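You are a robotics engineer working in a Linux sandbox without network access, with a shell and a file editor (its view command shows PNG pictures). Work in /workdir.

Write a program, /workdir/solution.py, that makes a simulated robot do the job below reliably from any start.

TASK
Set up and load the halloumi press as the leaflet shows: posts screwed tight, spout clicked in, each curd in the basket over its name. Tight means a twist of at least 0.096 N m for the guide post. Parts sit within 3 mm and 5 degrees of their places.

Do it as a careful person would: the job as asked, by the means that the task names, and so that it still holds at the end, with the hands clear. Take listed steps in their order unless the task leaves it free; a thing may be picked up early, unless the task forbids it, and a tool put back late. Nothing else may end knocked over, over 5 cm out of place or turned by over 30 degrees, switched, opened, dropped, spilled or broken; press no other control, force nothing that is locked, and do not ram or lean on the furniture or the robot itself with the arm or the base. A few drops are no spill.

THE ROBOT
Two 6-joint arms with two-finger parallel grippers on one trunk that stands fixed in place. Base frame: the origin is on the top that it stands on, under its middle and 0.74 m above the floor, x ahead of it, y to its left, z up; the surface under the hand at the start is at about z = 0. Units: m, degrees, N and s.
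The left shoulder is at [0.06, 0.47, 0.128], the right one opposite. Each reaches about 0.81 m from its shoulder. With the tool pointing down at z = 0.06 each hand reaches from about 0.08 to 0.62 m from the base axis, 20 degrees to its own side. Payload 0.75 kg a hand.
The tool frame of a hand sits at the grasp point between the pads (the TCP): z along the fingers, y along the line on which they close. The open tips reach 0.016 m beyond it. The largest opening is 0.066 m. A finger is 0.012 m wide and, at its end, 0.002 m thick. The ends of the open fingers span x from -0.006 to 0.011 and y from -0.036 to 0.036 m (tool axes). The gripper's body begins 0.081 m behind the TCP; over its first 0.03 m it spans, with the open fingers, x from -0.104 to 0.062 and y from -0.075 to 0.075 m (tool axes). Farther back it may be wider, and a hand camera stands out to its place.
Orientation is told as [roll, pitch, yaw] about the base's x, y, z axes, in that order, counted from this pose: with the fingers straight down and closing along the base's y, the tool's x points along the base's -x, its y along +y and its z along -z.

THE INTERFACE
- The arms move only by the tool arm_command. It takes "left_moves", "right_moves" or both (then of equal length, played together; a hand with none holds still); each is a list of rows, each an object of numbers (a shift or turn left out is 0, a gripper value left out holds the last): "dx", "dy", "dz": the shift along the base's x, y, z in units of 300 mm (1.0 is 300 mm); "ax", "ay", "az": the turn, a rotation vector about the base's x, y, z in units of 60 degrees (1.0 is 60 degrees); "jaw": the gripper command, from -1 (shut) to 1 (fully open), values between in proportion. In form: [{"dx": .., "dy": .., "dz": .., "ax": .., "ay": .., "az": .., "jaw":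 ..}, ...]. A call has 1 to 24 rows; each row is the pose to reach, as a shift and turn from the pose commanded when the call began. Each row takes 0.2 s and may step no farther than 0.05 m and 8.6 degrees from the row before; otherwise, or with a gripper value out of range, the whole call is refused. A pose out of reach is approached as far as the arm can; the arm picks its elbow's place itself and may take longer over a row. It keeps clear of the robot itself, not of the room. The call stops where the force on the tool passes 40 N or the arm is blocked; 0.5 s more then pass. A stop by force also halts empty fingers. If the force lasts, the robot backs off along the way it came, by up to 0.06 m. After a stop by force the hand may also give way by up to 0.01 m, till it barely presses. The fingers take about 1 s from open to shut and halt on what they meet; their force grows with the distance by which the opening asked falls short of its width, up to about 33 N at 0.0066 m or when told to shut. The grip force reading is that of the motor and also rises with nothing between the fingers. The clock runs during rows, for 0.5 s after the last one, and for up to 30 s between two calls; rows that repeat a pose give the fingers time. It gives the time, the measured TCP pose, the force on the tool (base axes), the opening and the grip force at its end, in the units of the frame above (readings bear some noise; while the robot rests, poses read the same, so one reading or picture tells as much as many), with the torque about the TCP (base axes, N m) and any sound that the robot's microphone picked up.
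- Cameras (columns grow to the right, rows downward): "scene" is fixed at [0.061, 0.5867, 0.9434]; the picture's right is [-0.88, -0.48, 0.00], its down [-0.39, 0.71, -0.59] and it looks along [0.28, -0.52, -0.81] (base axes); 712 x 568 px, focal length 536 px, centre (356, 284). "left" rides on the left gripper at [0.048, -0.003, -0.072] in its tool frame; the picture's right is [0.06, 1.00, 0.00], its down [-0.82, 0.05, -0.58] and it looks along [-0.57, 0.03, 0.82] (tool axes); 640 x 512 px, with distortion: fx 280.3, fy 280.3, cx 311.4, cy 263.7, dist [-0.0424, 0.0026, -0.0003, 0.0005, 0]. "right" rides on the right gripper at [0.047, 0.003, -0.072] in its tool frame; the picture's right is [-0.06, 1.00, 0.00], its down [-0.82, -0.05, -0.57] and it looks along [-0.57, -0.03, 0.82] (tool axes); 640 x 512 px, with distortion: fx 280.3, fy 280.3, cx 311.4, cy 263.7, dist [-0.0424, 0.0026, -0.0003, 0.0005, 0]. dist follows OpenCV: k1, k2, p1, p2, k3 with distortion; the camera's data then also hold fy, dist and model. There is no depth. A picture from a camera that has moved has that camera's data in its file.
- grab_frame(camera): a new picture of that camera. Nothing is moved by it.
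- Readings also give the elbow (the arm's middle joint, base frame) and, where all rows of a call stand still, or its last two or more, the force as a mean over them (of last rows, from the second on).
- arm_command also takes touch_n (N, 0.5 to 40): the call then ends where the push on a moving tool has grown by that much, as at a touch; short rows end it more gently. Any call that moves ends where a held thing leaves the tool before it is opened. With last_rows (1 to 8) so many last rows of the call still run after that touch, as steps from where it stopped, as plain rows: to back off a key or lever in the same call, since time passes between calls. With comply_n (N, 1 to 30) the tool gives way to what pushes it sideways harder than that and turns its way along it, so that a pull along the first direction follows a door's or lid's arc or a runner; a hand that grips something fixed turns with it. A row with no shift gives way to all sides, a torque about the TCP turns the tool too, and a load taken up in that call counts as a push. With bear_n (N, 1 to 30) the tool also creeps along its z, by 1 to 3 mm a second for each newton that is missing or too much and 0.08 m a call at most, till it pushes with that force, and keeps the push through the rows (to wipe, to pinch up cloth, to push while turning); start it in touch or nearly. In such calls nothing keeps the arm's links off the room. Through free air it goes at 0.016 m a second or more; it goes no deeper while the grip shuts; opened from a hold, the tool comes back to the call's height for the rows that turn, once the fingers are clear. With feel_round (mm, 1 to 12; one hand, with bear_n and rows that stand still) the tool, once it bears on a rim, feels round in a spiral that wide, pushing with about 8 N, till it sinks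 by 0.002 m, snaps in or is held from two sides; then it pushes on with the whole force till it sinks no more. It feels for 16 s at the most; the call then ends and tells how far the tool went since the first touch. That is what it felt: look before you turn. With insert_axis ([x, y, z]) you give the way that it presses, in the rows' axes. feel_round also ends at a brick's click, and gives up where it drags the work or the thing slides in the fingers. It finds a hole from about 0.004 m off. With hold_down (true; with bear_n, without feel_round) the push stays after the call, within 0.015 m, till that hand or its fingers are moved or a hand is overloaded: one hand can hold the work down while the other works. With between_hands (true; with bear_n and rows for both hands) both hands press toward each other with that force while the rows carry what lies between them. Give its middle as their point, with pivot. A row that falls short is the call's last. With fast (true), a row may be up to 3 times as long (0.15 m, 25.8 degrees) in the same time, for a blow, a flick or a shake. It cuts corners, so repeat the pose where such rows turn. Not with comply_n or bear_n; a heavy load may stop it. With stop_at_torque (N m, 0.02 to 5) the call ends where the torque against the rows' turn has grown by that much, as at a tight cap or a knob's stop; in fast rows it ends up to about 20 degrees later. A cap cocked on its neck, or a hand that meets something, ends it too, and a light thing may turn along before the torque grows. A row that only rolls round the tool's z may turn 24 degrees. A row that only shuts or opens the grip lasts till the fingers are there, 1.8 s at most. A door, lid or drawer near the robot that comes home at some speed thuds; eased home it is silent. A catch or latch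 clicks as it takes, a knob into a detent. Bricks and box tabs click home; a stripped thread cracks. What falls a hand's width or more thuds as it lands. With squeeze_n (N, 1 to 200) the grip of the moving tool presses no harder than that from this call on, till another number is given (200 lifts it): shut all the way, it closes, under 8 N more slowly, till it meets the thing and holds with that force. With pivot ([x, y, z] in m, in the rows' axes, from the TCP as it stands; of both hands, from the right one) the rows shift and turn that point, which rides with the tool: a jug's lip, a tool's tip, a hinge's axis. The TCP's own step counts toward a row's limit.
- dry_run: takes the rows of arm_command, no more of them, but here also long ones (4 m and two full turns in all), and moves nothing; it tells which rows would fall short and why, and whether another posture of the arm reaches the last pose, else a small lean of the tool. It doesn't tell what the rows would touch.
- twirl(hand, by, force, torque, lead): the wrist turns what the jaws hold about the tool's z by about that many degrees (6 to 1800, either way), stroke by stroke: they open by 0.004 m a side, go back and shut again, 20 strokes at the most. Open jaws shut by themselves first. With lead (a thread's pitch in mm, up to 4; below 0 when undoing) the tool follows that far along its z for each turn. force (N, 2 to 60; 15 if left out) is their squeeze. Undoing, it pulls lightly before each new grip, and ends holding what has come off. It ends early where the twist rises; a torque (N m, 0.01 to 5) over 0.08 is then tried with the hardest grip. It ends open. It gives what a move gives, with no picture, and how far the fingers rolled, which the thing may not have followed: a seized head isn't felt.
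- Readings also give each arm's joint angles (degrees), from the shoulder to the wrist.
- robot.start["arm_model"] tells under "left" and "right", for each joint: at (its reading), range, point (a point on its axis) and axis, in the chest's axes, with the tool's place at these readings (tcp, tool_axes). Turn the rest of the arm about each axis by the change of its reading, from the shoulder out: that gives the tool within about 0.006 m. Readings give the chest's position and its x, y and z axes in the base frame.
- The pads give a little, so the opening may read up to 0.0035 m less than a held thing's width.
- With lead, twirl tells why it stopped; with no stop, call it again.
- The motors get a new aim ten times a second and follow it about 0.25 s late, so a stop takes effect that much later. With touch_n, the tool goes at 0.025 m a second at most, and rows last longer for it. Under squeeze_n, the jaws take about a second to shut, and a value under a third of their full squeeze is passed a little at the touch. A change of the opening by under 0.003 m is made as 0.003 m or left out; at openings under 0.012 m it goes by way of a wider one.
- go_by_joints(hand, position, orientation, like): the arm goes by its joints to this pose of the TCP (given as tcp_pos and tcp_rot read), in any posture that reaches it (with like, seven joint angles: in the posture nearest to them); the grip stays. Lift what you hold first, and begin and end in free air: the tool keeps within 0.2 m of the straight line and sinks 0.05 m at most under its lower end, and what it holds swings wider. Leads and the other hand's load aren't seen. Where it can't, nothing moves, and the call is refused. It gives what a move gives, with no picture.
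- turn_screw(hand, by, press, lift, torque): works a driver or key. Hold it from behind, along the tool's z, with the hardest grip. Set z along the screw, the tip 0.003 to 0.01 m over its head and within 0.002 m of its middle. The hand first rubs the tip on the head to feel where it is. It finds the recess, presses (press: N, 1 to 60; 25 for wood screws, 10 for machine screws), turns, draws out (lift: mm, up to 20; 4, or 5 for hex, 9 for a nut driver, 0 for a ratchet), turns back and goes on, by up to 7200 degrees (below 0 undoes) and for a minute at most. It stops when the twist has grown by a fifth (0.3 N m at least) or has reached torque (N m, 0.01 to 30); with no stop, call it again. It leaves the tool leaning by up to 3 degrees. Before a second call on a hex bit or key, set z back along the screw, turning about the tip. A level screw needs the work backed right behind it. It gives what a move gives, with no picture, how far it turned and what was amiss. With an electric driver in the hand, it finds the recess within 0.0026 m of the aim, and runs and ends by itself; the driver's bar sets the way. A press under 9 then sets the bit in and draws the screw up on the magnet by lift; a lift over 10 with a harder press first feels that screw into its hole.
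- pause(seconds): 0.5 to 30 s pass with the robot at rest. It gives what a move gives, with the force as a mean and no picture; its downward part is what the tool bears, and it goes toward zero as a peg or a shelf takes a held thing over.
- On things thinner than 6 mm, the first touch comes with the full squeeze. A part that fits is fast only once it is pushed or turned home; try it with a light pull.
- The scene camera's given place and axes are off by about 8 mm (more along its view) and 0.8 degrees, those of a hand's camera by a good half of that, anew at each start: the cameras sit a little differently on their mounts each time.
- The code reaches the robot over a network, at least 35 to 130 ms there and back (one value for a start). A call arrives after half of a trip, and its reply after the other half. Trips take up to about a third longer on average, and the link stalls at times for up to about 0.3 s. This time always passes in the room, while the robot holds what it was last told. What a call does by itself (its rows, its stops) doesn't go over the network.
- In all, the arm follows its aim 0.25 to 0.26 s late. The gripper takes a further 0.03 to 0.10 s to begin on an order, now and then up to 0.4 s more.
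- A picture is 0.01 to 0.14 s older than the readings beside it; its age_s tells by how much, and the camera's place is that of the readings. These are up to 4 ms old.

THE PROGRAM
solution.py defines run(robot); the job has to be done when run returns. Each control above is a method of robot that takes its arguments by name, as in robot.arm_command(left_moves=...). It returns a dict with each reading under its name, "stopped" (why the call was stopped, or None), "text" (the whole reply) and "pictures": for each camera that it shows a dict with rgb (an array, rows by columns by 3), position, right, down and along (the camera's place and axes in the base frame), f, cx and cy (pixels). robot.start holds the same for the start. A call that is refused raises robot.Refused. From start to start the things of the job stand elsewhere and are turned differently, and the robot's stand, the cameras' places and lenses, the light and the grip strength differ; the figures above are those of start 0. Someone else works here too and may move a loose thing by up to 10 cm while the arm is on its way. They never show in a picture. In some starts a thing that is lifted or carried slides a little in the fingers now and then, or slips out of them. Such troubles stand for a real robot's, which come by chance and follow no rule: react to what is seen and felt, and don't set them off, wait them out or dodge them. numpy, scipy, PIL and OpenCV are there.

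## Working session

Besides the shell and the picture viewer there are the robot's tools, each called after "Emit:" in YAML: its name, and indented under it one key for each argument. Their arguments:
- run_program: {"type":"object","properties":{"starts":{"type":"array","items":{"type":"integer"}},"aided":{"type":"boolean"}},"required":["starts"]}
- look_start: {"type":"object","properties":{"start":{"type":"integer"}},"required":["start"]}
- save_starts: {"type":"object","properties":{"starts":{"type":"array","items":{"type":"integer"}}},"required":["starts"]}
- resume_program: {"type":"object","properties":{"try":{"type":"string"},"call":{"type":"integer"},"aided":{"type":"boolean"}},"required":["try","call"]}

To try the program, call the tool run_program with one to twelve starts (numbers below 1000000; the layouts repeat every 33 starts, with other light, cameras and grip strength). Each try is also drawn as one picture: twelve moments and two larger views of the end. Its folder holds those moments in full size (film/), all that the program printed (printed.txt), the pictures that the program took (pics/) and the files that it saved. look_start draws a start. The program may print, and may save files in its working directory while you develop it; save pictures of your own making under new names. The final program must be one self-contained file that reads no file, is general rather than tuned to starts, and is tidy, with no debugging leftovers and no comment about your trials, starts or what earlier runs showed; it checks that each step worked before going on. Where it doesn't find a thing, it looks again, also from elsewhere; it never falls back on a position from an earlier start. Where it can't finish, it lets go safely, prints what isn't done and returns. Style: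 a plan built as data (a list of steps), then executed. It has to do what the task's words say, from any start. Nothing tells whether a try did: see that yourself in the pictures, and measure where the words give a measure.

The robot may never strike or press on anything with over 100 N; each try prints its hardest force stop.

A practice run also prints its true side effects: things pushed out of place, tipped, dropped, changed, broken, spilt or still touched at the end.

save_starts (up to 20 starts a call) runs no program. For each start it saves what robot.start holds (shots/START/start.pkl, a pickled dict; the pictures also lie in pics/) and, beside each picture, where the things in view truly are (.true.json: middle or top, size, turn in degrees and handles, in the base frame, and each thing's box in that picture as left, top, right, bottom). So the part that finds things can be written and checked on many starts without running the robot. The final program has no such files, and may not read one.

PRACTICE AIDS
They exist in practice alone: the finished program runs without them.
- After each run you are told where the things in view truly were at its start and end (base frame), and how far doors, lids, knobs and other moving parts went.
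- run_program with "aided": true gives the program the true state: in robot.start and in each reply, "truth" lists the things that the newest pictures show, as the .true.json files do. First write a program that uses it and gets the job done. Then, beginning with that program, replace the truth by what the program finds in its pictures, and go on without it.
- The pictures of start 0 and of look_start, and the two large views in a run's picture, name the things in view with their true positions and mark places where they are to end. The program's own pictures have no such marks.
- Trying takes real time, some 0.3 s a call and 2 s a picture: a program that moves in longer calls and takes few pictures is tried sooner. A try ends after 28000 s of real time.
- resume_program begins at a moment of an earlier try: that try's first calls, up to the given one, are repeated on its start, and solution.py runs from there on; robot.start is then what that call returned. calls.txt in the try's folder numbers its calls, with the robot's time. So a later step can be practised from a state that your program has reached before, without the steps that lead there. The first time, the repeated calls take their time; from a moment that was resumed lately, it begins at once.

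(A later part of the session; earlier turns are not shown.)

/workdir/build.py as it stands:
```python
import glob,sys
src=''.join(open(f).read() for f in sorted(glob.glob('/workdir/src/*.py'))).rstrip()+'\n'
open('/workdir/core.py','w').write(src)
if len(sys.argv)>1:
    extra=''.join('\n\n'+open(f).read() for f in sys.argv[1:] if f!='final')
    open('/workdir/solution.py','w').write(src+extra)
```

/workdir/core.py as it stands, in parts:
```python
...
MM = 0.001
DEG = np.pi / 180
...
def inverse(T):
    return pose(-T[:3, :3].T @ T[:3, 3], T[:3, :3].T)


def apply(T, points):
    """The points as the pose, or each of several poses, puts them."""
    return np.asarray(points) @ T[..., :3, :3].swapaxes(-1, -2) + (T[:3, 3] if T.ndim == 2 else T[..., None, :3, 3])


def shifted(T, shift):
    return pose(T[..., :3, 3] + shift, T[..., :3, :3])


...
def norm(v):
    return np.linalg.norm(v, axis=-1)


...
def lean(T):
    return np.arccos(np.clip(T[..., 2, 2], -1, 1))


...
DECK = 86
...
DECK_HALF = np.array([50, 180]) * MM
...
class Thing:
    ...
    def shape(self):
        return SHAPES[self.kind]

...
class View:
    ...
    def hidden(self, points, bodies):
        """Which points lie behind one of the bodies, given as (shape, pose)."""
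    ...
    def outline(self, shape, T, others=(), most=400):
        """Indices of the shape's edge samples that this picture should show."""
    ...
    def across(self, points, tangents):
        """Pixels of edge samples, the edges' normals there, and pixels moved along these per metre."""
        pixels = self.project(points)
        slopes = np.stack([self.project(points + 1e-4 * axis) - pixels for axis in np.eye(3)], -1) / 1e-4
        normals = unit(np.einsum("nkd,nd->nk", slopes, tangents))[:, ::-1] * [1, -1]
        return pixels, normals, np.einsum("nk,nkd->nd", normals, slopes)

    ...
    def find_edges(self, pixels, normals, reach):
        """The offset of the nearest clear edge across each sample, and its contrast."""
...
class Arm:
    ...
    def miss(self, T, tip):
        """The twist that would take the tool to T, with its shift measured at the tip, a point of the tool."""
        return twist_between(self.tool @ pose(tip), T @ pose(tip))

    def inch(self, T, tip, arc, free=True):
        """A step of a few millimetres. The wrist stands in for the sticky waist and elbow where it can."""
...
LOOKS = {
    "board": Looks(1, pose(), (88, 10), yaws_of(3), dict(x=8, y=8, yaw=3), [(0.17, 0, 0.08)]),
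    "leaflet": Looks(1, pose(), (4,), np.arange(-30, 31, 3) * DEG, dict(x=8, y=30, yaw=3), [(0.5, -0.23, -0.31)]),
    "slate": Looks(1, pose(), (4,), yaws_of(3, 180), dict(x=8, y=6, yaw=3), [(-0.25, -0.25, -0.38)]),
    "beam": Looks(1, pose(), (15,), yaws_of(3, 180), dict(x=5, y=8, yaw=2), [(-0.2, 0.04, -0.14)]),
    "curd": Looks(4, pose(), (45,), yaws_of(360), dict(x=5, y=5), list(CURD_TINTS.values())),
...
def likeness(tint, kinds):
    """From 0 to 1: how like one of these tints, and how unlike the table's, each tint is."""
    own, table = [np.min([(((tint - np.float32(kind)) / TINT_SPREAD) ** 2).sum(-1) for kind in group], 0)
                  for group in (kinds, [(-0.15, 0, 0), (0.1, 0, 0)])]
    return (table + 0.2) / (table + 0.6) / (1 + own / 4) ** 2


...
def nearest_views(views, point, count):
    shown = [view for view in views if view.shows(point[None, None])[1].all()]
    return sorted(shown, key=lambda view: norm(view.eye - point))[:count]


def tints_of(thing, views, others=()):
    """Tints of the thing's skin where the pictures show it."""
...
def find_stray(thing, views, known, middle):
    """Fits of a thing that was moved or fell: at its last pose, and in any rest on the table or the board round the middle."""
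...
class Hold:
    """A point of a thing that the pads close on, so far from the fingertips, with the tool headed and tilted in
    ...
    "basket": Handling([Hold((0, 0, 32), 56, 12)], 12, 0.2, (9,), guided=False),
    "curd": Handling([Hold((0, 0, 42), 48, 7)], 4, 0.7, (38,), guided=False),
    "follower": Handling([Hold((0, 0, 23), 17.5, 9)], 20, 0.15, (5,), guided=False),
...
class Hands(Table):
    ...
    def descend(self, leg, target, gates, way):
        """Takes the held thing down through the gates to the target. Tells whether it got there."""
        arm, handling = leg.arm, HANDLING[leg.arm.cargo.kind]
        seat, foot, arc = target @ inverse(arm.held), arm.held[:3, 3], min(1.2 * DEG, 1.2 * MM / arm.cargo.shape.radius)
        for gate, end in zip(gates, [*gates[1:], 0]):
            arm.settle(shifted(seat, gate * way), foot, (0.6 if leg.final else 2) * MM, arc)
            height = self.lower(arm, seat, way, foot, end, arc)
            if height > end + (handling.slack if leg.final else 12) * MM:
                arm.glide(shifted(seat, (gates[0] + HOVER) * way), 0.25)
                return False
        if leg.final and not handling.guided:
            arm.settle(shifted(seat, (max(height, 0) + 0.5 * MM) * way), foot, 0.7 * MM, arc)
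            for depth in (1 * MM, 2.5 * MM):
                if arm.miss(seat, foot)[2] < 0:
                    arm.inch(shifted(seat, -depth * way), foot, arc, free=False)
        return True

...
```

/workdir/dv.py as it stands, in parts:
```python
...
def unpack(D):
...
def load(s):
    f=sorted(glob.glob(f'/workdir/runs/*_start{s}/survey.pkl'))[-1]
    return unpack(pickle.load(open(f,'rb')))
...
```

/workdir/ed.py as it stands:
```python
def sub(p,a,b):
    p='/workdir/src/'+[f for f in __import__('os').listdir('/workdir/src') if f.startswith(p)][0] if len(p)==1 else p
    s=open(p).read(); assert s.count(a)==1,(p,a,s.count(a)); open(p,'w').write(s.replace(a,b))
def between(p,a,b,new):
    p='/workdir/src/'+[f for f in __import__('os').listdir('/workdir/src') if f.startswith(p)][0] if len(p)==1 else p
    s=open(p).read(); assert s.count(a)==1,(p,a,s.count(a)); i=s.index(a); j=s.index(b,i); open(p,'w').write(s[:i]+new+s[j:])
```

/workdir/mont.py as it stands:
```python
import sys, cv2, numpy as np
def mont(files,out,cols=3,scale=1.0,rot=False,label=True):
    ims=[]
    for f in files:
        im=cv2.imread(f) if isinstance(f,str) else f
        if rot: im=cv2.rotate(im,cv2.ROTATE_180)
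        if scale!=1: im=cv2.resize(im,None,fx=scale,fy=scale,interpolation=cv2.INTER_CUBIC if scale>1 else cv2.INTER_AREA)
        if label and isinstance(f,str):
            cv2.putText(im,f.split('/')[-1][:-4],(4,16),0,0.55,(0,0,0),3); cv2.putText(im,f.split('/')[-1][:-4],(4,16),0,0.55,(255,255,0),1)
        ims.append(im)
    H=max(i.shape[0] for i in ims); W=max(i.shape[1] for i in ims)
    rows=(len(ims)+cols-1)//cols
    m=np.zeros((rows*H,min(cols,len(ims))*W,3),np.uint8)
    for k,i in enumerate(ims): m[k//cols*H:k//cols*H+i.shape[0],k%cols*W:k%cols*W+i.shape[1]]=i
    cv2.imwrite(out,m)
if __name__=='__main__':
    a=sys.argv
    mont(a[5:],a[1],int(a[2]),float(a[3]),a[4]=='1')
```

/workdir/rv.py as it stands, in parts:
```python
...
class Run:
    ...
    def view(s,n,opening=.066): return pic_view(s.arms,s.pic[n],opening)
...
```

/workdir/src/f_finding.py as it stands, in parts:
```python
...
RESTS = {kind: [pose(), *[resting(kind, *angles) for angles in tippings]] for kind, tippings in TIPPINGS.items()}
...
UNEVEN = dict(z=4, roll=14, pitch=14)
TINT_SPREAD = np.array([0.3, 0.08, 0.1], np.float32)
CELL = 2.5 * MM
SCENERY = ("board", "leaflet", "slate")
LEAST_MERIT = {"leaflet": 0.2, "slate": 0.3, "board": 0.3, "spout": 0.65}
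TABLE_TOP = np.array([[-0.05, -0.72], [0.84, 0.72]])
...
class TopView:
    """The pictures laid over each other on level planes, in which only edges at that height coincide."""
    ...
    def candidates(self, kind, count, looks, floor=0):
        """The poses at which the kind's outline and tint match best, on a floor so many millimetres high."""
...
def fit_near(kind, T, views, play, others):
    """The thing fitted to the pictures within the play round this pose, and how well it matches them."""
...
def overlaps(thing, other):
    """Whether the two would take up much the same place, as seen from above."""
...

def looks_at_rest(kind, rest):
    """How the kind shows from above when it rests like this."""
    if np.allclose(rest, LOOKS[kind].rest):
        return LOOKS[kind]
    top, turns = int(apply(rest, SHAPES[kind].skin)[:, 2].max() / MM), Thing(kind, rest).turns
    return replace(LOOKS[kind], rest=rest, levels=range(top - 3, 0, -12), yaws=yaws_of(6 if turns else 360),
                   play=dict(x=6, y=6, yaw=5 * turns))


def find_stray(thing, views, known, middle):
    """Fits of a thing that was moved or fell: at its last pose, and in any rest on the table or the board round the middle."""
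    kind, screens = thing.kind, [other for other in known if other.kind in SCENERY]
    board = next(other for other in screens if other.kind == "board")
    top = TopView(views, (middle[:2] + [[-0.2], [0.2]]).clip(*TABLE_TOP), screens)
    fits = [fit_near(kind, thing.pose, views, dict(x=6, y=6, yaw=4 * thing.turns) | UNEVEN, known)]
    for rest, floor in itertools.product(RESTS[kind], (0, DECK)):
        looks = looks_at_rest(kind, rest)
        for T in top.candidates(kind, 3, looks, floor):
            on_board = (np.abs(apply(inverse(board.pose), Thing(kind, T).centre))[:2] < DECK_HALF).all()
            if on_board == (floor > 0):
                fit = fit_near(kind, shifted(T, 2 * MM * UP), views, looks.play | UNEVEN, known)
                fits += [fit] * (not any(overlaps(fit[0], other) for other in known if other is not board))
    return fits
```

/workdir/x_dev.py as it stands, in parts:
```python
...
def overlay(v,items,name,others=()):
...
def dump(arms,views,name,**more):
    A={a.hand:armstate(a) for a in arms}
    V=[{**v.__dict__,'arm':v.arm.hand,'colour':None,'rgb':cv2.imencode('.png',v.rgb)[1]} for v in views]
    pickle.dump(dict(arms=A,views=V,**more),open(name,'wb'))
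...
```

```bash
cd /workdir && cp -r src src_032 && for s in 1 2 3 4 6; do echo "== $s"; grep -h "DROP\|stray\|GIVEN" runs/032_start$s/log.txt | awk '{$1=$1};1' | awk '/stray/{if($1==last)next; last=$1}1' | sed 's/stray //; s/merit //' | cut -c1-70 | head -42; done
```

```text
== 1
[80] DROP post [ 525.8 -214.2 127.3] lean 94
[109] post 0.47 [465.8 -78.4 97.2] lean 96
[120] post 0.37 [ 534.8 -122.9 103.6] lean 93
[130] post 1.00 [ 359. -321.5 12.6] lean 94
[225] GIVEN UP 0 no hand can bring the post to its place
[333] GIVEN UP 1 no hand can bring the post to its place
[347] DROP cup [362.2 52.6 99.9] lean 0
[376] cup 0.40 [384.1 57.9 33.6] lean 86
[391] cup 0.50 [ 326.9 -187.3 28.2] lean 174
[407] cup 0.51 [471.5 101.6 116. ] lean 174
[422] cup 0.48 [ 316.8 -173.9 30. ] lean 81
[438] cup 0.43 [501.6 42.8 116.4] lean 87
[450] cup 0.39 [ 73.8 368.4 31.6] lean 78
[462] cup 0.35 [ 497.8 -202.7 20.9] lean 99
[472] cup 0.78 [480.4 154.8 109. ] lean 172
[503] cup 0.67 [481.9 34.1 106.3] lean 13
[519] cup 0.44 [473.9 162.4 108.2] lean 165
[533] cup 0.51 [470.7 91.2 106.6] lean 175
[544] cup 0.80 [480.1 154.3 108.9] lean 172
[575] cup 0.67 [481.8 33.5 106.1] lean 13
[591] cup 0.53 [446.1 106.6 107.6] lean 171
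[605] cup 0.48 [ 326.9 -187.4 28.3] lean 175
[616] cup 0.82 [479.7 154.3 109.5] lean 172
[647] cup 0.66 [482.1 31.8 105.8] lean 12
[663] cup 0.47 [437.3 150.3 111.5] lean 12
[676] cup 0.48 [ 424.2 -182.1 28.9] lean 173
[687] cup 0.82 [479.9 154.2 109.6] lean 172
[718] cup 0.66 [482. 33.4 106.1] lean 13
[734] cup 0.52 [440.2 142.5 106.5] lean 8
[748] cup 0.50 [ 327.2 -188.9 26.7] lean 175
[759] cup 0.82 [480. 154.3 109.5] lean 172
[790] cup 0.64 [386.3 59.1 33.4] lean 79
[806] cup 0.51 [439.6 141.9 106.7] lean 7
[820] cup 0.54 [ 327.5 -188.8 26.8] lean 175
[831] cup 0.82 [478.8 155.2 109. ] lean 170
[862] cup 0.52 [477.9 48.5 114. ] lean 14
[877] cup 0.46 [472.7 101.8 115.7] lean 177
[891] cup 0.41 [ 429. -174.6 20.4] lean 67
[902] cup 0.82 [479. 155.7 108.3] lean 169
[933] cup 0.51 [478. 49. 114.5] lean 13
[948] cup 0.55 [445.9 106.9 107.8] lean 171
[962] cup 0.51 [ 326.8 -187.3 28.3] lean 174
== 2
[78] DROP post [429.7 163.9 211.7] lean 0
[119] post 0.80 [291.1 25.9 11.1] lean 94
[294] DROP cup [321.5 6.2 65. ] lean 0
[326] cup 0.65 [321.1 5.9 32. ] lean 2
[348] cup 0.70 [320.7 6.2 31.3] lean 1
[402] DROP spout [515.7 273.3 142. ] lean 1
[433] spout 0.77 [515.1 273.2 6.4] lean 1
[509] DROP basket [278.7 345.2 166.7] lean 6
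[532] basket 0.90 [226.5 400.1 16.9] lean 1
[580] DROP basket [417.7 81.7 245. ] lean 0
[616] basket 0.90 [313.3 102.7 24.7] lean 83
[707] DROP basket [443.3 21.1 240.6] lean 1
[743] basket 0.88 [452.9 -17.5 109.8] lean 85
== 3
[131] DROP post [ 502.2 -394. 106.7] lean 75
[153] post 0.28 [ 541.9 -246. 66.8] lean 13
[171] post 0.25 [ 558.7 -371.1 15. ] lean 99
[182] post 0.90 [ 724.6 -501.6 10.8] lean 94
[357] DROP cup [ 296.7 -116.2 94.3] lean 9
[383] cup 0.91 [303.6 -18.7 26.1] lean 86
[452] spout 0.79 [226.2 -14.2 8.5] lean 7
[466] DROP spout [283.3 -45.1 92.6] lean 2
[491] spout 0.88 [285.1 -47.8 9.7] lean 1
[558] DROP basket [491. 56.6 150.8] lean 3
[591] basket 1.02 [504.6 58.1 102.4] lean 0
[647] DROP basket [424.4 -79.3 165.7] lean 14
[673] basket 0.51 [ 453.4 -205.2 109.9] lean 164
[692] basket 0.60 [484.5 170.2 19.1] lean 18
[709] basket 0.72 [ 505.7 -269.8 115.1] lean 76
[736] basket 0.72 [ 456.2 -148.9 99.9] lean 4
[770] basket 0.59 [462.3 -62.8 106.6] lean 161
[790] basket 0.74 [ 504.8 -269.6 114.5] lean 76
[815] basket 0.70 [ 457.5 -148.2 99.8] lean 4
[848] basket 0.51 [ 394. -175.2 31.7] lean 76
[868] basket 0.60 [429.9 -87.1 103.1] lean 5
[887] basket 0.58 [486.6 172.6 18.9] lean 15
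[906] basket 0.70 [474.6 -86.1 104.3] lean 165
[924] basket 0.54 [ 450.1 -152.2 100.7] lean 10
[936] basket 0.70 [ 307.5 -288.4 24. ] lean 85
[957] basket 0.76 [ 450.4 -216.4 106.3] lean 173
[986] basket 0.70 [ 345.2 -396.8 24.9] lean 87
[1019] basket 0.61 [ 435.8 -258.6 102.6] lean 176
[1037] basket 0.44 [ 456.8 -402. 29. ] lean 78
[1053] basket 0.61 [ 583.9 -330.1 25.1] lean 66
[1066] basket 0.31 [ 313.3 -397.1 32.8] lean 84
[1077] basket 0.69 [ 307.2 -288.4 23.9] lean 85
[1088] basket 0.46 [ 535.8 -353.4 17. ] lean 162
[1106] basket 0.66 [474.4 -84. 104.1] lean 165
[1123] basket 0.59 [ 352.7 -403.4 25.4] lean 105
[1140] basket 0.40 [ 341.1 -393. 25. ] lean 74
[1159] basket 0.76 [506.6 191.2 25.3] lean 154
[1187] basket 0.89 [502.6 195.9 28. ] lean 84
== 4
[89] basket 1.04 [ 40.7 169.3 18.3] lean 0
[268] DROP curd [ 395. -135.2 130.1] lean 14
[301] curd 0.97 [ 394. -133.6 21.5] lean 0
[486] DROP curd [ 342.8 -372.8 110.9] lean 9
[515] curd 1.11 [ 332.2 -431.9 22.6] lean 85
[710] GIVEN UP 10 no hand can bring the curd to its place
== 6
[368] DROP curd [379.8 63.2 161.6] lean 4
[399] curd 0.46 [259.9 -90. 24.3] lean 171
[417] curd 0.52 [498.9 10.2 106.1] lean 101
[434] curd 1.07 [246.3 228.9 20.3] lean 2
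[600] DROP curd [456.3 -40.7 188.9] lean 0
[637] curd 0.73 [461.4 -34.1 111.6] lean 4
[967] follower 0.79 [248.5 275.5 15.1] lean 2
[992] DROP follower [396.4 136.1 192.5] lean 12
[1026] follower 0.85 [382.8 163.4 15.6] lean 1
[1106] DROP follower [211.5 120.7 121.7] lean 14
[1133] follower 0.79 [339.6 73.9 13.6] lean 171
[1186] follower 0.80 [199.8 128.8 11.8] lean 1
[1297] DROP beam [ 93.9 15.3 234.1] lean 1
[1327] beam 0.66 [110.8 11. 26.7] lean 1
[1345] beam 0.65 [110.4 13. 27.1] lean 0
[1354] beam 0.43 [111.3 -21.3 24.2] lean 6
[1365] beam 0.30 [151.1 298.9 15. ] lean 94
[1381] beam 0.29 [294.4 34. 23.5] lean 82
[1392] beam 0.59 [106.8 -33.7 25.9] lean 4
[1408] beam 0.35 [302.1 171.6 23.7] lean 7
[1421] beam 0.38 [ 162.2 -469.8 17.1] lean 74
[1438] beam 0.40 [153.6 487.5 15.3] lean 84
[1455] beam 0.52 [106.6 -34.3 26.2] lean 4
[1470] beam 0.27 [ 313.1 -472.2 31.7] lean 17
[1481] beam 0.38 [ 487.4 -259.4 24.2] lean 103
[1493] beam 0.38 [100.9 -22.8 23.8] lean 16
[1507] beam 0.38 [773.1 276.4 14.5] lean 82
[1520] beam 0.22 [ 732.8 -531.1 23.1] lean 97
[1535] beam 0.25 [750.7 464. 23.6] lean 14
[1684] DROP weight [ 482.4 -142. 219.6] lean 13
[1716] weight 0.84 [ 461.4 -121.9 15.4] lean 0
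[1813] GIVEN UP 18 no hand can bring the weight to its place
```

```bash
cd /workdir && cat > t_str.py <<'E'
# offline: fits of all stray dumps, cached
from dv import *
import sys
TRUE={1:[(130,None),(9999,(384,58,34))],2:[(119,(291,26,11)),(348,(321,6,32)),(433,(515,273,6)),(532,(226,400,17)),(616,(313,103,25)),(743,(453,-17,110))],
3:[(182,(725,-502,11)),(383,(304,-19,26)),(452,(226,-14,8)),(491,(285,-48,10)),(591,(505,58,102)),(9999,(503,196,28))],
4:[(89,(41,169,18)),(301,(394,-134,21)),(515,(332,-432,23))],
6:[(434,(246,229,20)),(637,(461,-34,112)),(967,(248,275,15)),(1026,(383,163,16)),(1133,(340,74,14)),(1186,(200,129,12)),(1535,(110,12,27)),(1716,(461,-122,15))]}
def cases():
    for s in TRUE:
        for f in sorted(glob.glob(f'runs/032_start{s}/stray_*.pkl')):
            n=int(f[-8:-4])
            if s==1 and n>560 and n!=790: continue
            t=next(p for m,p in TRUE[s] if n<=m)
            yield s,n,f,None if t is None else np.array(t)*MM
def opened(f):
    D=pickle.load(open(f,'rb')); arms,views=unpack(D)
    return Thing(**D['thing']),views,[Thing(**k) for k in D['known']],D['middle']
if __name__=='__main__':
    out={}
    for s,n,f,t in cases():
        t0=time.time(); thing,views,known,middle=opened(f)
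        fits=sorted(find_stray(thing,views,known,middle),key=lambda x:-x[1])
        out[s,n]=[(x.pose,m) for x,m in fits]
        print(s,n,thing.kind,'%.0fs'%(time.time()-t0),' '.join(('*' if t is not None and norm(x.centre-t)<.012 else '')+'%.2f'%m for x,m in fits[:7]),flush=True)
    pickle.dump(out,open('stray_fits.pkl','wb'))
E
python3 build.py && timeout 560 python3 t_str.py
```

```text
1 109 post 3s 0.47 0.42 0.35 0.21 0.20 0.20 0.20
1 120 post 2s 0.37 0.31 0.29 0.28 0.27 0.26 0.26
1 130 post 2s 1.00 0.48 0.39 0.35 0.34 0.31 0.26
1 376 cup 5s *0.40 0.38 0.34 *0.33 0.32 0.31 0.31
1 391 cup 6s 0.50 0.43 0.41 0.40 0.40 0.38 0.38
1 407 cup 5s 0.51 0.51 0.49 0.46 0.42 0.42 0.40
1 422 cup 3s 0.48 0.44 0.42 0.41 0.39 0.36 0.32
1 438 cup 5s 0.43 0.40 0.36 0.35 0.34 0.33 0.32
1 450 cup 4s 0.39 0.30 *0.29 0.29 0.28 0.26 0.21
1 462 cup 4s 0.35 0.35 0.34 0.33 0.31 0.29 0.27
1 472 cup 4s 0.78 0.55 0.49 0.31 0.28 0.26 0.25
1 503 cup 5s 0.67 0.63 *0.61 0.52 *0.51 0.50 *0.47
1 519 cup 4s 0.44 0.42 0.41 *0.39 0.38 0.35 0.34
1 533 cup 6s 0.51 0.42 0.41 0.41 0.39 0.38 0.37
1 544 cup 5s 0.80 0.79 0.59 0.56 0.29 0.27 0.22
1 790 cup 6s *0.64 0.63 0.63 0.52 *0.50 *0.47 0.41
2 119 post 7s *0.80 0.48 0.39 0.38 0.35 0.30 0.26
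2 326 cup 7s *0.65 0.60 0.51 *0.50 0.45 0.43 0.41
2 348 cup 8s *0.70 *0.55 *0.55 *0.49 0.45 0.44 0.40
2 433 spout 9s *0.77 *0.57 *0.45 0.44 0.41 *0.40 *0.40
2 532 basket 5s *0.90 *0.79 *0.60 *0.58 0.13
2 616 basket 9s *0.90 *0.64 0.57 *0.56 *0.55 *0.54 0.53
2 743 basket 13s *0.88 *0.64 *0.64 *0.61 0.47 0.42 0.41
3 153 post 5s 0.28 0.23 0.22 0.20 0.18 0.16 0.15
3 171 post 3s 0.25 0.24 0.24 0.23 0.22 0.22 0.21
3 182 post 3s *0.90 *0.57 0.44 0.41 0.26 0.00
3 383 cup 8s *0.91 *0.51 0.44 *0.29 0.24 0.24 0.24
3 452 spout 14s *0.79 *0.64 *0.52 *0.50 0.49 *0.47 *0.47
3 491 spout 19s *0.88 *0.73 0.53 *0.51 0.51 *0.50 0.50
3 591 basket 5s *1.02 *0.83 *0.68 *0.68 0.65 0.59 0.59
3 673 basket 7s 0.51 0.47 0.45 0.44 0.40 0.39 0.38
3 692 basket 5s 0.60 0.58 0.56 0.54 0.53 0.52 0.48
3 709 basket 5s 0.72 0.54 0.52 0.51 0.44 0.43 0.42
3 736 basket 6s 0.72 0.64 0.62 0.61 0.60 0.57 0.55
3 770 basket 7s 0.59 0.51 0.50 0.48 0.45 0.42 0.37
3 790 basket 7s 0.74 0.55 0.53 0.53 0.52 0.49 0.47
3 815 basket 7s 0.70 0.70 0.67 0.64 0.62 0.59 0.58
3 848 basket 8s 0.51 0.49 0.46 0.46 0.42 0.40 0.38
3 868 basket 10s 0.60 0.53 0.53 0.53 0.51 0.44 0.43
3 887 basket 8s 0.58 0.54 0.53 0.52 0.51 0.47 0.47
3 906 basket 6s 0.70 0.62 0.61 0.54 0.49 0.49 0.46
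3 924 basket 7s 0.54 0.54 0.54 0.52 0.51 0.45 0.39
3 936 basket 4s 0.70 0.59 0.48 0.00
3 957 basket 5s 0.76 0.73 0.64 0.59 0.59 0.57 0.50
3 986 basket 7s 0.70 0.53 0.51 0.50 0.49 0.46 0.45
3 1019 basket 4s 0.61 0.61 0.57 0.51 0.49 0.46 0.42
3 1037 basket 4s 0.44 0.35 0.28 0.26 0.22 0.17 0.16
3 1053 basket 6s 0.61 0.61 0.61 0.59 0.57 0.56 0.51
3 1066 basket 4s 0.31 0.30 0.30 0.22 0.20 0.18 0.18
3 1077 basket 4s 0.69 0.63 0.20
3 1088 basket 4s 0.46 0.32 0.17 0.00
3 1106 basket 4s 0.66 0.57 0.55 0.51 0.51 0.50 0.49
3 1123 basket 6s 0.59 0.55 0.54 0.52 0.50 0.48 0.47
3 1140 basket 4s 0.40 0.40 0.36 0.34 0.29 0.29 0.29
3 1159 basket 6s *0.76 0.56 0.54 0.53 0.53 0.51 0.44
3 1187 basket 8s *0.89 *0.68 0.64 *0.62 *0.58 0.54 0.49
4 89 basket 4s *1.04 *0.83 *0.61 *0.61 0.58 0.49 0.32
4 301 curd 5s *0.97 *0.97 *0.50 *0.50 0.47 *0.45 0.43
4 515 curd 3s *1.11 *0.63 *0.49 0.47 *0.38 0.34 0.32
6 399 curd 5s 0.46 0.41 0.40 0.39 0.39 0.34 0.34
6 417 curd 5s 0.52 0.47 0.41 0.40 0.37 0.34 0.31
6 434 curd 4s *1.07 0.68 0.61 0.59 *0.51 0.51 0.48
6 637 curd 5s *0.73 0.51 0.50 0.48 0.47 0.46 0.44
6 967 follower 3s *0.79 0.59 *0.57 0.43 *0.42 *0.38 0.35
6 1026 follower 4s *0.85 0.46 0.43 *0.42 *0.40 0.39 *0.38
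6 1133 follower 3s *0.79 0.77 *0.56 *0.47 0.45 *0.44 0.38
6 1186 follower 3s *0.80 0.59 0.48 0.46 0.43 0.42 0.41
6 1327 beam 4s *0.66 0.48 0.37 0.35 0.35 0.24 0.24
6 1345 beam 5s *0.65 0.45 0.43 0.42 0.37 *0.35 0.32
6 1354 beam 5s 0.43 0.39 0.39 0.28 0.27 0.25
6 1365 beam 4s 0.30 0.27 0.21 0.20 0.20 0.19 0.00
6 1381 beam 4s 0.29 0.27 0.22 0.21 0.15 0.00
6 1392 beam 4s 0.59 0.30 0.22 0.21 0.20 0.19 0.16
6 1408 beam 5s 0.35 0.34 0.32 0.29 0.27 0.26 0.00
6 1421 beam 4s 0.38 0.35 0.33 0.31 0.27 0.25 0.00
6 1438 beam 4s 0.40 0.40 0.32 0.28 0.20 0.19 0.00
6 1455 beam 5s 0.52 0.36 0.33 0.30 0.28 0.24
6 1470 beam 4s 0.27 0.22 0.22 0.21 0.17 0.00
6 1481 beam 4s 0.38 0.28 0.27 0.26 0.26 0.11 0.00
6 1493 beam 4s 0.38 0.34 0.32 0.32 0.18 0.18 0.17
6 1507 beam 4s 0.38 0.35 0.34 0.31 0.30 0.30 0.00
6 1520 beam 4s 0.22 0.21 0.20 0.20 0.20 0.19 0.00
6 1535 beam 4s 0.25 0.25 0.25 0.23 0.22 0.21 0.00
6 1716 weight 3s *0.84 *0.48 *0.44 0.29 0.28
```

```bash
cd /workdir && ls -la stray_fits.pkl t_str.py && diff -rq src src_032; cat > t_sv.py <<'E'
from t_str import *
F=pickle.load(open('stray_fits.pkl','rb'))
ims=[]
for s,n,k in [(1,472,0),(1,503,0),(1,790,0),(3,709,0),(3,736,0),(3,936,0),(3,957,0),(6,1133,1),(6,1327,0),(2,326,0),(6,637,0),(6,434,1)]:
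    thing,views,known,middle=opened(f'runs/032_start{s}/stray_{n:04d}.pkl')
    T,m=F[s,n][k]; t=Thing(thing.kind,T); v=nearest_views(views,t.centre,1)[0]
    im=cv2.resize(overlay(v,[(t.shape,T)],scale=2,half=90 if t.kind!='beam' else 200,others=known),(360,360)); cv2.putText(im,f'{s} {n} {t.kind} {m:.2f}',(5,20),0,.6,(0,0,255),2); ims.append(im)
cv2.imwrite('m.png',np.vstack([np.hstack(ims[i:i+4]) for i in (0,4,8)]))
E
python3 t_sv.py
```

```text
-rw-r--r-- 1 agent agent 177855 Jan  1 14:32 stray_fits.pkl
-rw-r--r-- 1 agent agent   1471 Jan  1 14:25 t_str.py
```

View /workdir/m.png

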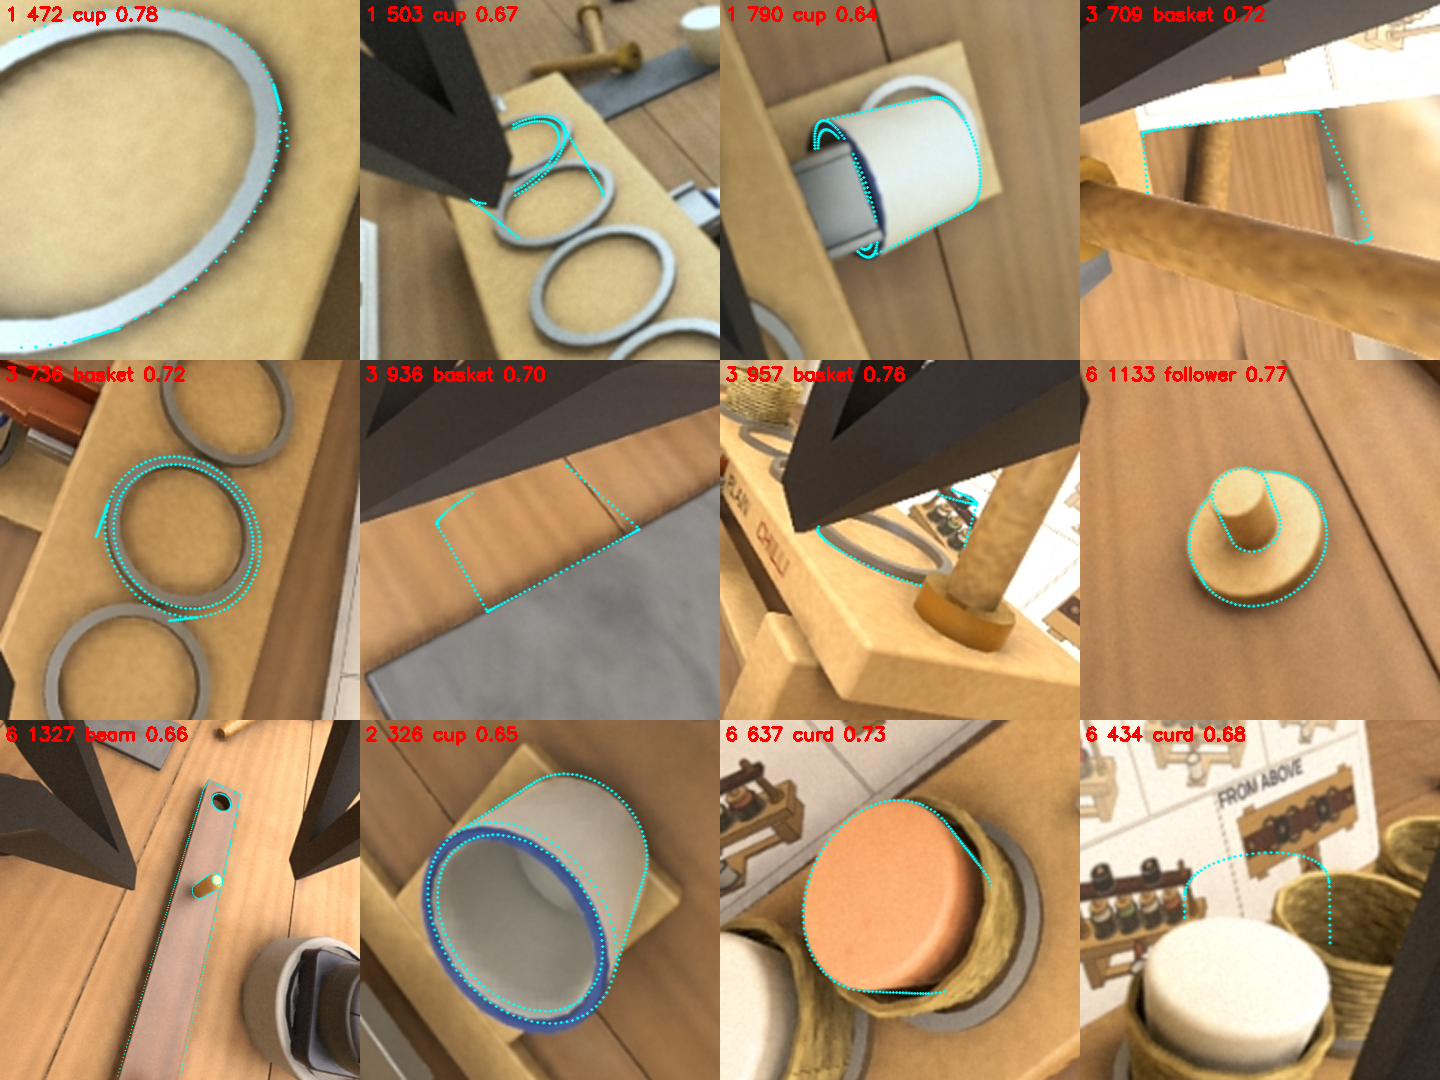

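```bash
cd /workdir && cat > t_sf.py <<'E'
from t_str import *
F=pickle.load(open('stray_fits.pkl','rb'))
def hits(view,shape,T,index):
    if len(index)==0: return np.zeros(0),np.zeros((0,2))
    pts=apply(T,shape.points[index]); px,nr,sl=view.across(pts,shape.tangents[index]@T[:3,:3].T)
    stray=shape.rough[index]*norm(sl); off,c=view.find_edges(px,nr,2+round(np.median(stray)))
    return (np.abs(off)<np.hypot(1,1.5*stray))*np.clip(c/.4,0,1)**2,px
rows=[]
for s,n,f,t in cases():
    thing,views,known,middle=opened(f)
    for r,(T,m) in enumerate(F[s,n][:3]):
        x=Thing(thing.kind,T); V=nearest_views(views,x.centre,8 if x.shape.radius>.1 else 4)
        if not V or m<.45: continue
        ok=t is not None and norm(x.centre-t)<.012
        H=[hits(v,x.shape,T,v.outline(x.shape,T,known)) for v in V]
        tn=tints_of(x,V,known); lk=likeness(tn,LOOKS[x.kind].tints).mean()
        # edges of known things that the stray would hide
        G=[]
        for v in V:
            for k in known:
                i=v.outline(k.shape,k.pose,[o for o in known if o is not k],2000)
                if len(i):
                    i=i[v.hidden(apply(k.pose,k.shape.points[i]),[(x.shape,T)])]; G.append(hits(v,k.shape,k.pose,i)[0])
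        G=np.concatenate(G) if G else np.zeros(0); A=np.concatenate([h for h,_ in H])
        rows.append((ok,r,s,n,x.kind,m,len(V),[round(h.mean(),2) if len(h) else 0 for h,_ in H],len(A),A.mean(),lk,len(G),G.sum()/len(A),tn.std(0)))
pickle.dump(rows,open('sf.pkl','wb'))
for row in sorted(rows,key=lambda r:(not r[0],-r[5])):
    ok,r,s,n,k,m,nv,h,na,a,lk,ng,g,sd=row
    if (ok and r==0) or (not ok and m>.58): print('*' if ok else ' ',s,n,k[:4],'m%.2f'%m,np.array(h),na,'f%.2f l%.2f'%(a,lk),'ghost %.2f'%g,'sd',sd)
E
timeout 570 python3 t_sf.py
```

```text
* 4 515 curd m1.11 [0.97 0.98 0.96] 352 f0.97 l0.45 ghost 0.01 sd [0.39 0.07 0.08]
* 6 434 curd m1.07 [1.  0.9] 165 f0.96 l0.43 ghost 0.04 sd [0.38 0.07 0.14]
* 4 89 bask m1.04 [1.   0.93 0.93] 786 f0.95 l0.39 ghost 0.00 sd [0.38 0.05 0.12]
* 3 591 bask m1.02 [0.99 0.95] 424 f0.97 l0.35 ghost 0.07 sd [0.43 0.05 0.14]
* 4 301 curd m0.97 [1.   0.96 0.9  0.48] 531 f0.85 l0.46 ghost 0.03 sd [0.47 0.09 0.11]
* 3 383 cup m0.91 [0.92 0.96 0.97] 516 f0.96 l0.24 ghost 0.00 sd [0.26 0.07 0.12]
* 3 182 post m0.90 [0.97 0.87 0.46 0.91] 969 f0.81 l0.42 ghost 0.00 sd [0.3  0.07 0.18]
* 2 616 bask m0.90 [0.88 0.94] 361 f0.91 l0.29 ghost 0.00 sd [0.3  0.05 0.08]
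* 2 532 bask m0.90 [0.91 0.83 0.84] 688 f0.85 l0.38 ghost 0.00 sd [0.43 0.05 0.13]
* 3 1187 bask m0.89 [0.83 0.95 0.92 0.88] 986 f0.89 l0.30 ghost 0.00 sd [0.57 0.06 0.12]
* 3 491 spou m0.88 [0.86 0.79 0.67 0.93] 1598 f0.82 l0.38 ghost 0.00 sd [0.49 0.26 0.23]
* 2 743 bask m0.88 [0.86 0.93 0.77 0.9 ] 835 f0.87 l0.30 ghost 0.29 sd [0.39 0.05 0.1 ]
* 6 1026 foll m0.85 [0.66 0.87 0.81 0.6 ] 612 f0.74 l0.46 ghost 0.01 sd [0.22 0.06 0.08]
* 6 1716 weig m0.84 [0.73 0.73 0.88 0.78] 692 f0.78 l0.37 ghost 0.02 sd [0.4  0.06 0.08]
* 2 119 post m0.80 [0.86 0.83] 356 f0.84 l0.28 ghost 0.01 sd [0.32 0.07 0.16]
* 6 1186 foll m0.80 [0.89] 144 f0.89 l0.18 ghost 0.00 sd [0.33 0.14 0.19]
* 3 452 spou m0.79 [0.74 0.6  0.75] 907 f0.68 l0.46 ghost 0.00 sd [0.53 0.33 0.32]
* 6 967 foll m0.79 [0.89 0.66 0.68 0.65] 616 f0.72 l0.39 ghost 0.00 sd [0.25 0.1  0.12]
* 6 1133 foll m0.79 [0.45 0.83] 164 f0.70 l0.40 ghost 0.39 sd [0.22 0.04 0.08]
* 2 433 spou m0.77 [0.64 0.81 0.65 0.59] 1507 f0.67 l0.46 ghost 0.00 sd [0.49 0.25 0.22]
* 3 1159 bask m0.76 [0.72] 167 f0.72 l0.36 ghost 0.00 sd [0.43 0.06 0.09]
* 6 637 curd m0.73 [0.74 0.67 0.78 0.72] 351 f0.73 l0.29 ghost 0.23 sd [0.44 0.1  0.12]
* 2 348 cup m0.70 [0.61 0.75 0.6 ] 803 f0.65 l0.40 ghost 0.11 sd [0.24 0.09 0.17]
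* 6 1327 beam m0.66 [0.47 0.83 0.53 0.69] 2445 f0.64 l0.35 ghost 0.00 sd [0.39 0.09 0.15]
* 6 1345 beam m0.65 [0.71 0.79 0.71 0.4 ] 1777 f0.64 l0.32 ghost 0.00 sd [0.47 0.1  0.18]
* 2 326 cup m0.65 [0.47 0.65 0.58 0.65] 1018 f0.58 l0.41 ghost 0.08 sd [0.25 0.08 0.17]
* 1 790 cup m0.64 [0.82 0.64] 316 f0.75 l0.19 ghost 0.22 sd [0.55 0.07 0.14]
  1 130 post m1.00 [0.97 0.94 0.88 0.85] 491 f0.91 l0.39 ghost 0.11 sd [0.32 0.06 0.16]
  1 544 cup m0.80 [0.97] 108 f0.97 l0.12 ghost 0.54 sd [0.34 0.06 0.1 ]
  1 544 cup m0.79 [0.96] 108 f0.96 l0.12 ghost 0.53 sd [0.34 0.06 0.1 ]
  1 472 cup m0.78 [0.96] 111 f0.96 l0.11 ghost 0.59 sd [0.34 0.06 0.1 ]
  6 1133 foll m0.77 [0.63 0.9  0.82 0.76] 607 f0.78 l0.30 ghost 0.00 sd [0.29 0.12 0.14]
  3 957 bask m0.76 [0.87] 75 f0.87 l0.16 ghost 1.20 sd [0.31 0.07 0.13]
  3 790 bask m0.74 [0.88] 85 f0.88 l0.15 ghost 0.66 sd [0.17 0.07 0.11]
  3 957 bask m0.73 [0.83] 123 f0.83 l0.18 ghost 0.72 sd [0.26 0.04 0.1 ]
  3 736 bask m0.72 [0.73 0.38] 339 f0.62 l0.26 ghost 0.57 sd [0.21 0.06 0.12]
  3 709 bask m0.72 [0.82] 83 f0.82 l0.18 ghost 0.50 sd [0.18 0.06 0.09]
  3 986 bask m0.70 [0.84] 273 f0.84 l0.14 ghost 0.00 sd [0.09 0.03 0.05]
  3 936 bask m0.70 [0.57] 100 f0.57 l0.15 ghost 0.00 sd [0.15 0.06 0.09]
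  3 815 bask m0.70 [0.72 0.44] 335 f0.63 l0.25 ghost 0.55 sd [0.19 0.06 0.12]
  3 815 bask m0.70 [0.87] 227 f0.87 l0.11 ghost 0.07 sd [0.19 0.09 0.12]
  3 906 bask m0.70 [0.74 0.69] 298 f0.72 l0.30 ghost 1.03 sd [0.3  0.06 0.11]
  3 1077 bask m0.69 [0.84] 240 f0.84 l0.12 ghost 0.00 sd [0.18 0.09 0.14]
  6 434 curd m0.68 [0.55] 54 f0.55 l0.50 ghost 0.82 sd [0.4  0.09 0.21]
  3 815 bask m0.67 [0.75 0.6 ] 219 f0.69 l0.26 ghost 1.15 sd [0.25 0.06 0.14]
  1 503 cup m0.67 [0.73] 151 f0.73 l0.20 ghost 0.96 sd [0.19 0.06 0.12]
  3 1106 bask m0.66 [0.67 0.55] 261 f0.63 l0.30 ghost 1.15 sd [0.3  0.06 0.11]
  3 1187 bask m0.64 [0.8  0.68 0.57 0.72] 984 f0.69 l0.24 ghost 0.00 sd [0.56 0.06 0.14]
  3 736 bask m0.64 [0.66 0.65] 280 f0.66 l0.30 ghost 0.82 sd [0.27 0.05 0.13]
  3 957 bask m0.64 [0.71] 159 f0.71 l0.20 ghost 1.50 sd [0.18 0.05 0.09]
  1 790 cup m0.63 [0.76] 89 f0.76 l0.15 ghost 1.51 sd [0.21 0.05 0.11]
  1 790 cup m0.63 [0.72] 143 f0.72 l0.19 ghost 0.94 sd [0.19 0.06 0.12]
  1 503 cup m0.63 [0.74] 89 f0.74 l0.17 ghost 1.70 sd [0.19 0.06 0.11]
  3 1077 bask m0.63 [0.65] 76 f0.65 l0.16 ghost 0.00 sd [0.13 0.04 0.07]
  3 906 bask m0.62 [0.66] 145 f0.66 l0.22 ghost 1.05 sd [0.28 0.07 0.12]
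  3 736 bask m0.62 [0.59 0.65] 237 f0.61 l0.30 ghost 1.24 sd [0.24 0.06 0.13]
  3 1019 bask m0.61 [0.69] 150 f0.69 l0.18 ghost 1.15 sd [0.28 0.08 0.19]
  3 906 bask m0.61 [0.61] 239 f0.61 l0.22 ghost 0.65 sd [0.28 0.07 0.12]
  3 1019 bask m0.61 [0.71] 101 f0.71 l0.16 ghost 1.90 sd [0.23 0.05 0.11]
  6 434 curd m0.61 [0.55 0.   0.52] 124 f0.53 l0.38 ghost 0.10 sd [0.4  0.12 0.16]
  3 1053 bask m0.61 [0.7] 65 f0.70 l0.19 ghost 0.35 sd [0.37 0.04 0.08]
  3 1053 bask m0.61 [0.63 0.62] 297 f0.63 l0.26 ghost 0.98 sd [0.22 0.05 0.09]
  3 1053 bask m0.61 [0.61] 157 f0.61 l0.18 ghost 1.55 sd [0.24 0.08 0.14]
  3 868 bask m0.60 [0.81 0.23] 229 f0.63 l0.25 ghost 0.48 sd [0.32 0.15 0.13]
  3 692 bask m0.60 [0.58] 191 f0.58 l0.31 ghost 0.00 sd [0.24 0.05 0.09]
  2 326 cup m0.60 [0.51] 163 f0.51 l0.46 ghost 0.10 sd [0.17 0.11 0.16]
  6 1392 beam m0.59 [0.61] 554 f0.61 l0.27 ghost 0.00 sd [0.55 0.11 0.17]
  1 544 cup m0.59 [0.67] 146 f0.67 l0.18 ghost 0.33 sd [0.16 0.06 0.11]
  3 770 bask m0.59 [0.88 0.4 ] 246 f0.67 l0.18 ghost 0.87 sd [0.31 0.06 0.13]
  6 967 foll m0.59 [0.34 0.88] 169 f0.56 l0.35 ghost 0.33 sd [0.21 0.06 0.1 ]
  3 936 bask m0.59 [0.65] 159 f0.65 l0.17 ghost 0.39 sd [0.18 0.08 0.15]
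  3 1123 bask m0.59 [0.71] 265 f0.71 l0.11 ghost 0.04 sd [0.34 0.05 0.08]
  6 1186 foll m0.59 [0.65 0.15] 199 f0.46 l0.24 ghost 0.00 sd [0.26 0.12 0.14]
  3 692 bask m0.58 [0.58] 114 f0.58 l0.31 ghost 0.00 sd [0.21 0.05 0.09]
  3 887 bask m0.58 [0.56] 201 f0.56 l0.32 ghost 0.00 sd [0.24 0.05 0.09]
```

```bash
cd /workdir && cat > e_1.py <<'E'
from ed import *
sub('h','''            for depth in (1 * MM, 2.5 * MM):
                if arm.miss(seat, foot)[2] < 0:
                    arm.inch(shifted(seat, -depth * way), foot, arc, free=False)
''','')
sub('g','Hold((0, 0, 42), 48, 7)','Hold((0, 0, 43), 48, 5)')
# stray search
between('f','\ndef looks_at_rest','def looks_at_rest','')
between('f','def find_stray','    return fits','''def find_stray(thing, views, known, middle, reach):
    """The best fit, and its merit, of a thing that was moved or fell: at its last pose, or in any rest on the table
    or the board within the reach round the middle. A fit that few of the pictures show counts for less."""
    kind, screens = thing.kind, [other for other in known if other.kind in SCENERY]
    board = next(other for other in screens if other.kind == "board")
    top = TopView(views, (middle[:2] + [[-reach], [reach]]).clip(*TABLE_TOP), screens)
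    fits = [fit_near(kind, thing.pose, views, dict(x=6, y=6, yaw=4 * thing.turns) | UNEVEN, known)]
    for rest, floor in itertools.product(RESTS[kind], FLOORS):
        looks = looks_at_rest(kind, rest)
        for T in top.candidates(kind, 3, looks, floor):
            on_board = (np.abs(apply(inverse(board.pose), Thing(kind, T).centre))[:2] < DECK_HALF).all()
            if on_board == (floor > DECK):
                fit = fit_near(kind, T, views, looks.play | UNEVEN, known)
                fits += [fit] * (not any(overlaps(fit[0], other) for other in known if other is not board))
    fits = [(fit, merit * TRUST[len(nearest_views(views, fit.centre, 3))]) for fit, merit in fits]
''')
sub('f','''    return fits
''','''    return max(fits, key=lambda fit: fit[1])
''')
sub('f','''CELL = 2.5 * MM
''','''FLOORS = (2, 10, DECK + 3)
TRUST = (0, 0.55, 0.8, 1)
CELL = 2.5 * MM
''')
E
python3 e_1.py && python3 build.py && tail -32 src/f_finding.py | head -14 && cat > t_st2.py <<'E'
from t_str import *
for s,n,f,t in cases():
    if (s==3 and 780<n<1150) or (s==6 and 1350<n<1540): continue
    t0=time.time(); thing,views,known,middle=opened(f)
    x,m=find_stray(thing,views,known,middle,.2)
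    ok=t is not None and norm(x.centre-t)<.012; more=''
    if ok:
        y,m2=find_stray(x,views,known,x.centre,x.shape.radius+.04); more='-> %.2f %s lean %.0f'%(m2,np.round((y.centre-t)*1e3),lean(y.pose)/DEG)
    print(s,n,thing.kind,'*'*int(ok),'%.2f'%m,more,flush=True)
E
timeout 570 python3 t_st2.py | tr '\n' ';'
```

```text
        if merit > LEAST_MERIT.get(thing.kind, 0.45) and not taken and not any(overlaps(thing, other) for other in known + found):
            found.append(thing)
    for curd in (thing for thing in found if thing.kind == "curd"):
        curd.flavour = flavour_of(curd, views, [other for other in known + found if other is not curd])
    return found


def looks_at_rest(kind, rest):
    """How the kind shows from above when it rests like this."""
    if np.allclose(rest, LOOKS[kind].rest):
        return LOOKS[kind]
    top, turns = int(apply(rest, SHAPES[kind].skin)[:, 2].max() / MM), Thing(kind, rest).turns
    return replace(LOOKS[kind], rest=rest, levels=range(top - 3, 0, -12), yaws=yaws_of(6 if turns else 360),
                   play=dict(x=6, y=6, yaw=5 * turns))
1 109 post  0.28 ;1 120 post  0.22 ;1 130 post  1.00 ;1 376 cup * 0.53 -> 0.51 [5. 0. 6.] lean 112;1 391 cup  0.36 ;1 407 cup  0.37 ;1 422 cup  0.31 ;1 438 cup  0.41 ;1 450 cup  0.28 ;1 462 cup  0.44 ;1 472 cup  0.43 ;1 503 cup * 0.57 -> 0.62 [4. 1. 3.] lean 73;1 519 cup  0.58 ;1 533 cup  0.39 ;1 544 cup  0.44 ;1 790 cup * 0.59 -> 0.63 [4. 1. 3.] lean 73;2 119 post * 0.65 -> 0.66 [-0. -0. -0.] lean 94;2 326 cup * 1.08 -> 1.08 [-0.  0.  3.] lean 0;2 348 cup * 0.90 -> 0.98 [-1.  1.  3.] lean 1;2 433 spout * 0.77 -> 0.79 [0. 0. 0.] lean 1;2 532 basket * 0.90 -> 0.98 [ 1. -0.  0.] lean 1;2 616 basket * 0.72 -> 0.72 [ 0. -0. -0.] lean 83;2 743 basket * 0.89 -> 0.87 [-0. -1. -0.] lean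 85;3 153 post  0.29 ;3 171 post  0.24 ;3 182 post * 0.95 -> 0.93 [-0.  0. -0.] lean 94;3 383 cup * 0.91 -> 0.90 [-0.  0.  0.] lean 86;3 452 spout * 0.79 -> 0.82 [ 0. -0.  0.] lean 5;3 491 spout * 0.88 -> 0.88 [ 0.  0. -0.] lean 1;3 591 basket * 0.81 -> 0.82 [-0.  0.  0.] lean 0;3 673 basket  0.49 ;3 692 basket  0.50 ;3 709 basket  0.53 ;3 736 basket  0.60 ;3 770 basket  0.51 ;3 1159 basket  0.54 ;3 1187 basket * 0.89 -> 0.89 [-0. -0. -0.] lean 85;4 89 basket * 1.04 -> 1.04 [-0.  0.  1.] lean 1;4 301 curd * 0.97 -> 0.97 [0. 0. 0.] lean 0;4 515 curd * 1.11 -> 1.11 [ 0.  0. -0.] lean 85;6 399 curd  0.45 ;6 417 curd  0.51 ;6 434 curd * 0.86 -> 0.84 [ 0. -0.  0.] lean 2;6 637 curd * 0.73 -> 0.79 [ 1. -0. -1.] lean 2;6 967 follower * 0.79 -> 0.81 [ 0.  0. -0.] lean 2;6 1026 follower * 0.85 -> 0.85 [-0.  0. -0.] lean 1;6 1133 follower  0.77 ;6 1186 follower  0.55 ;
```

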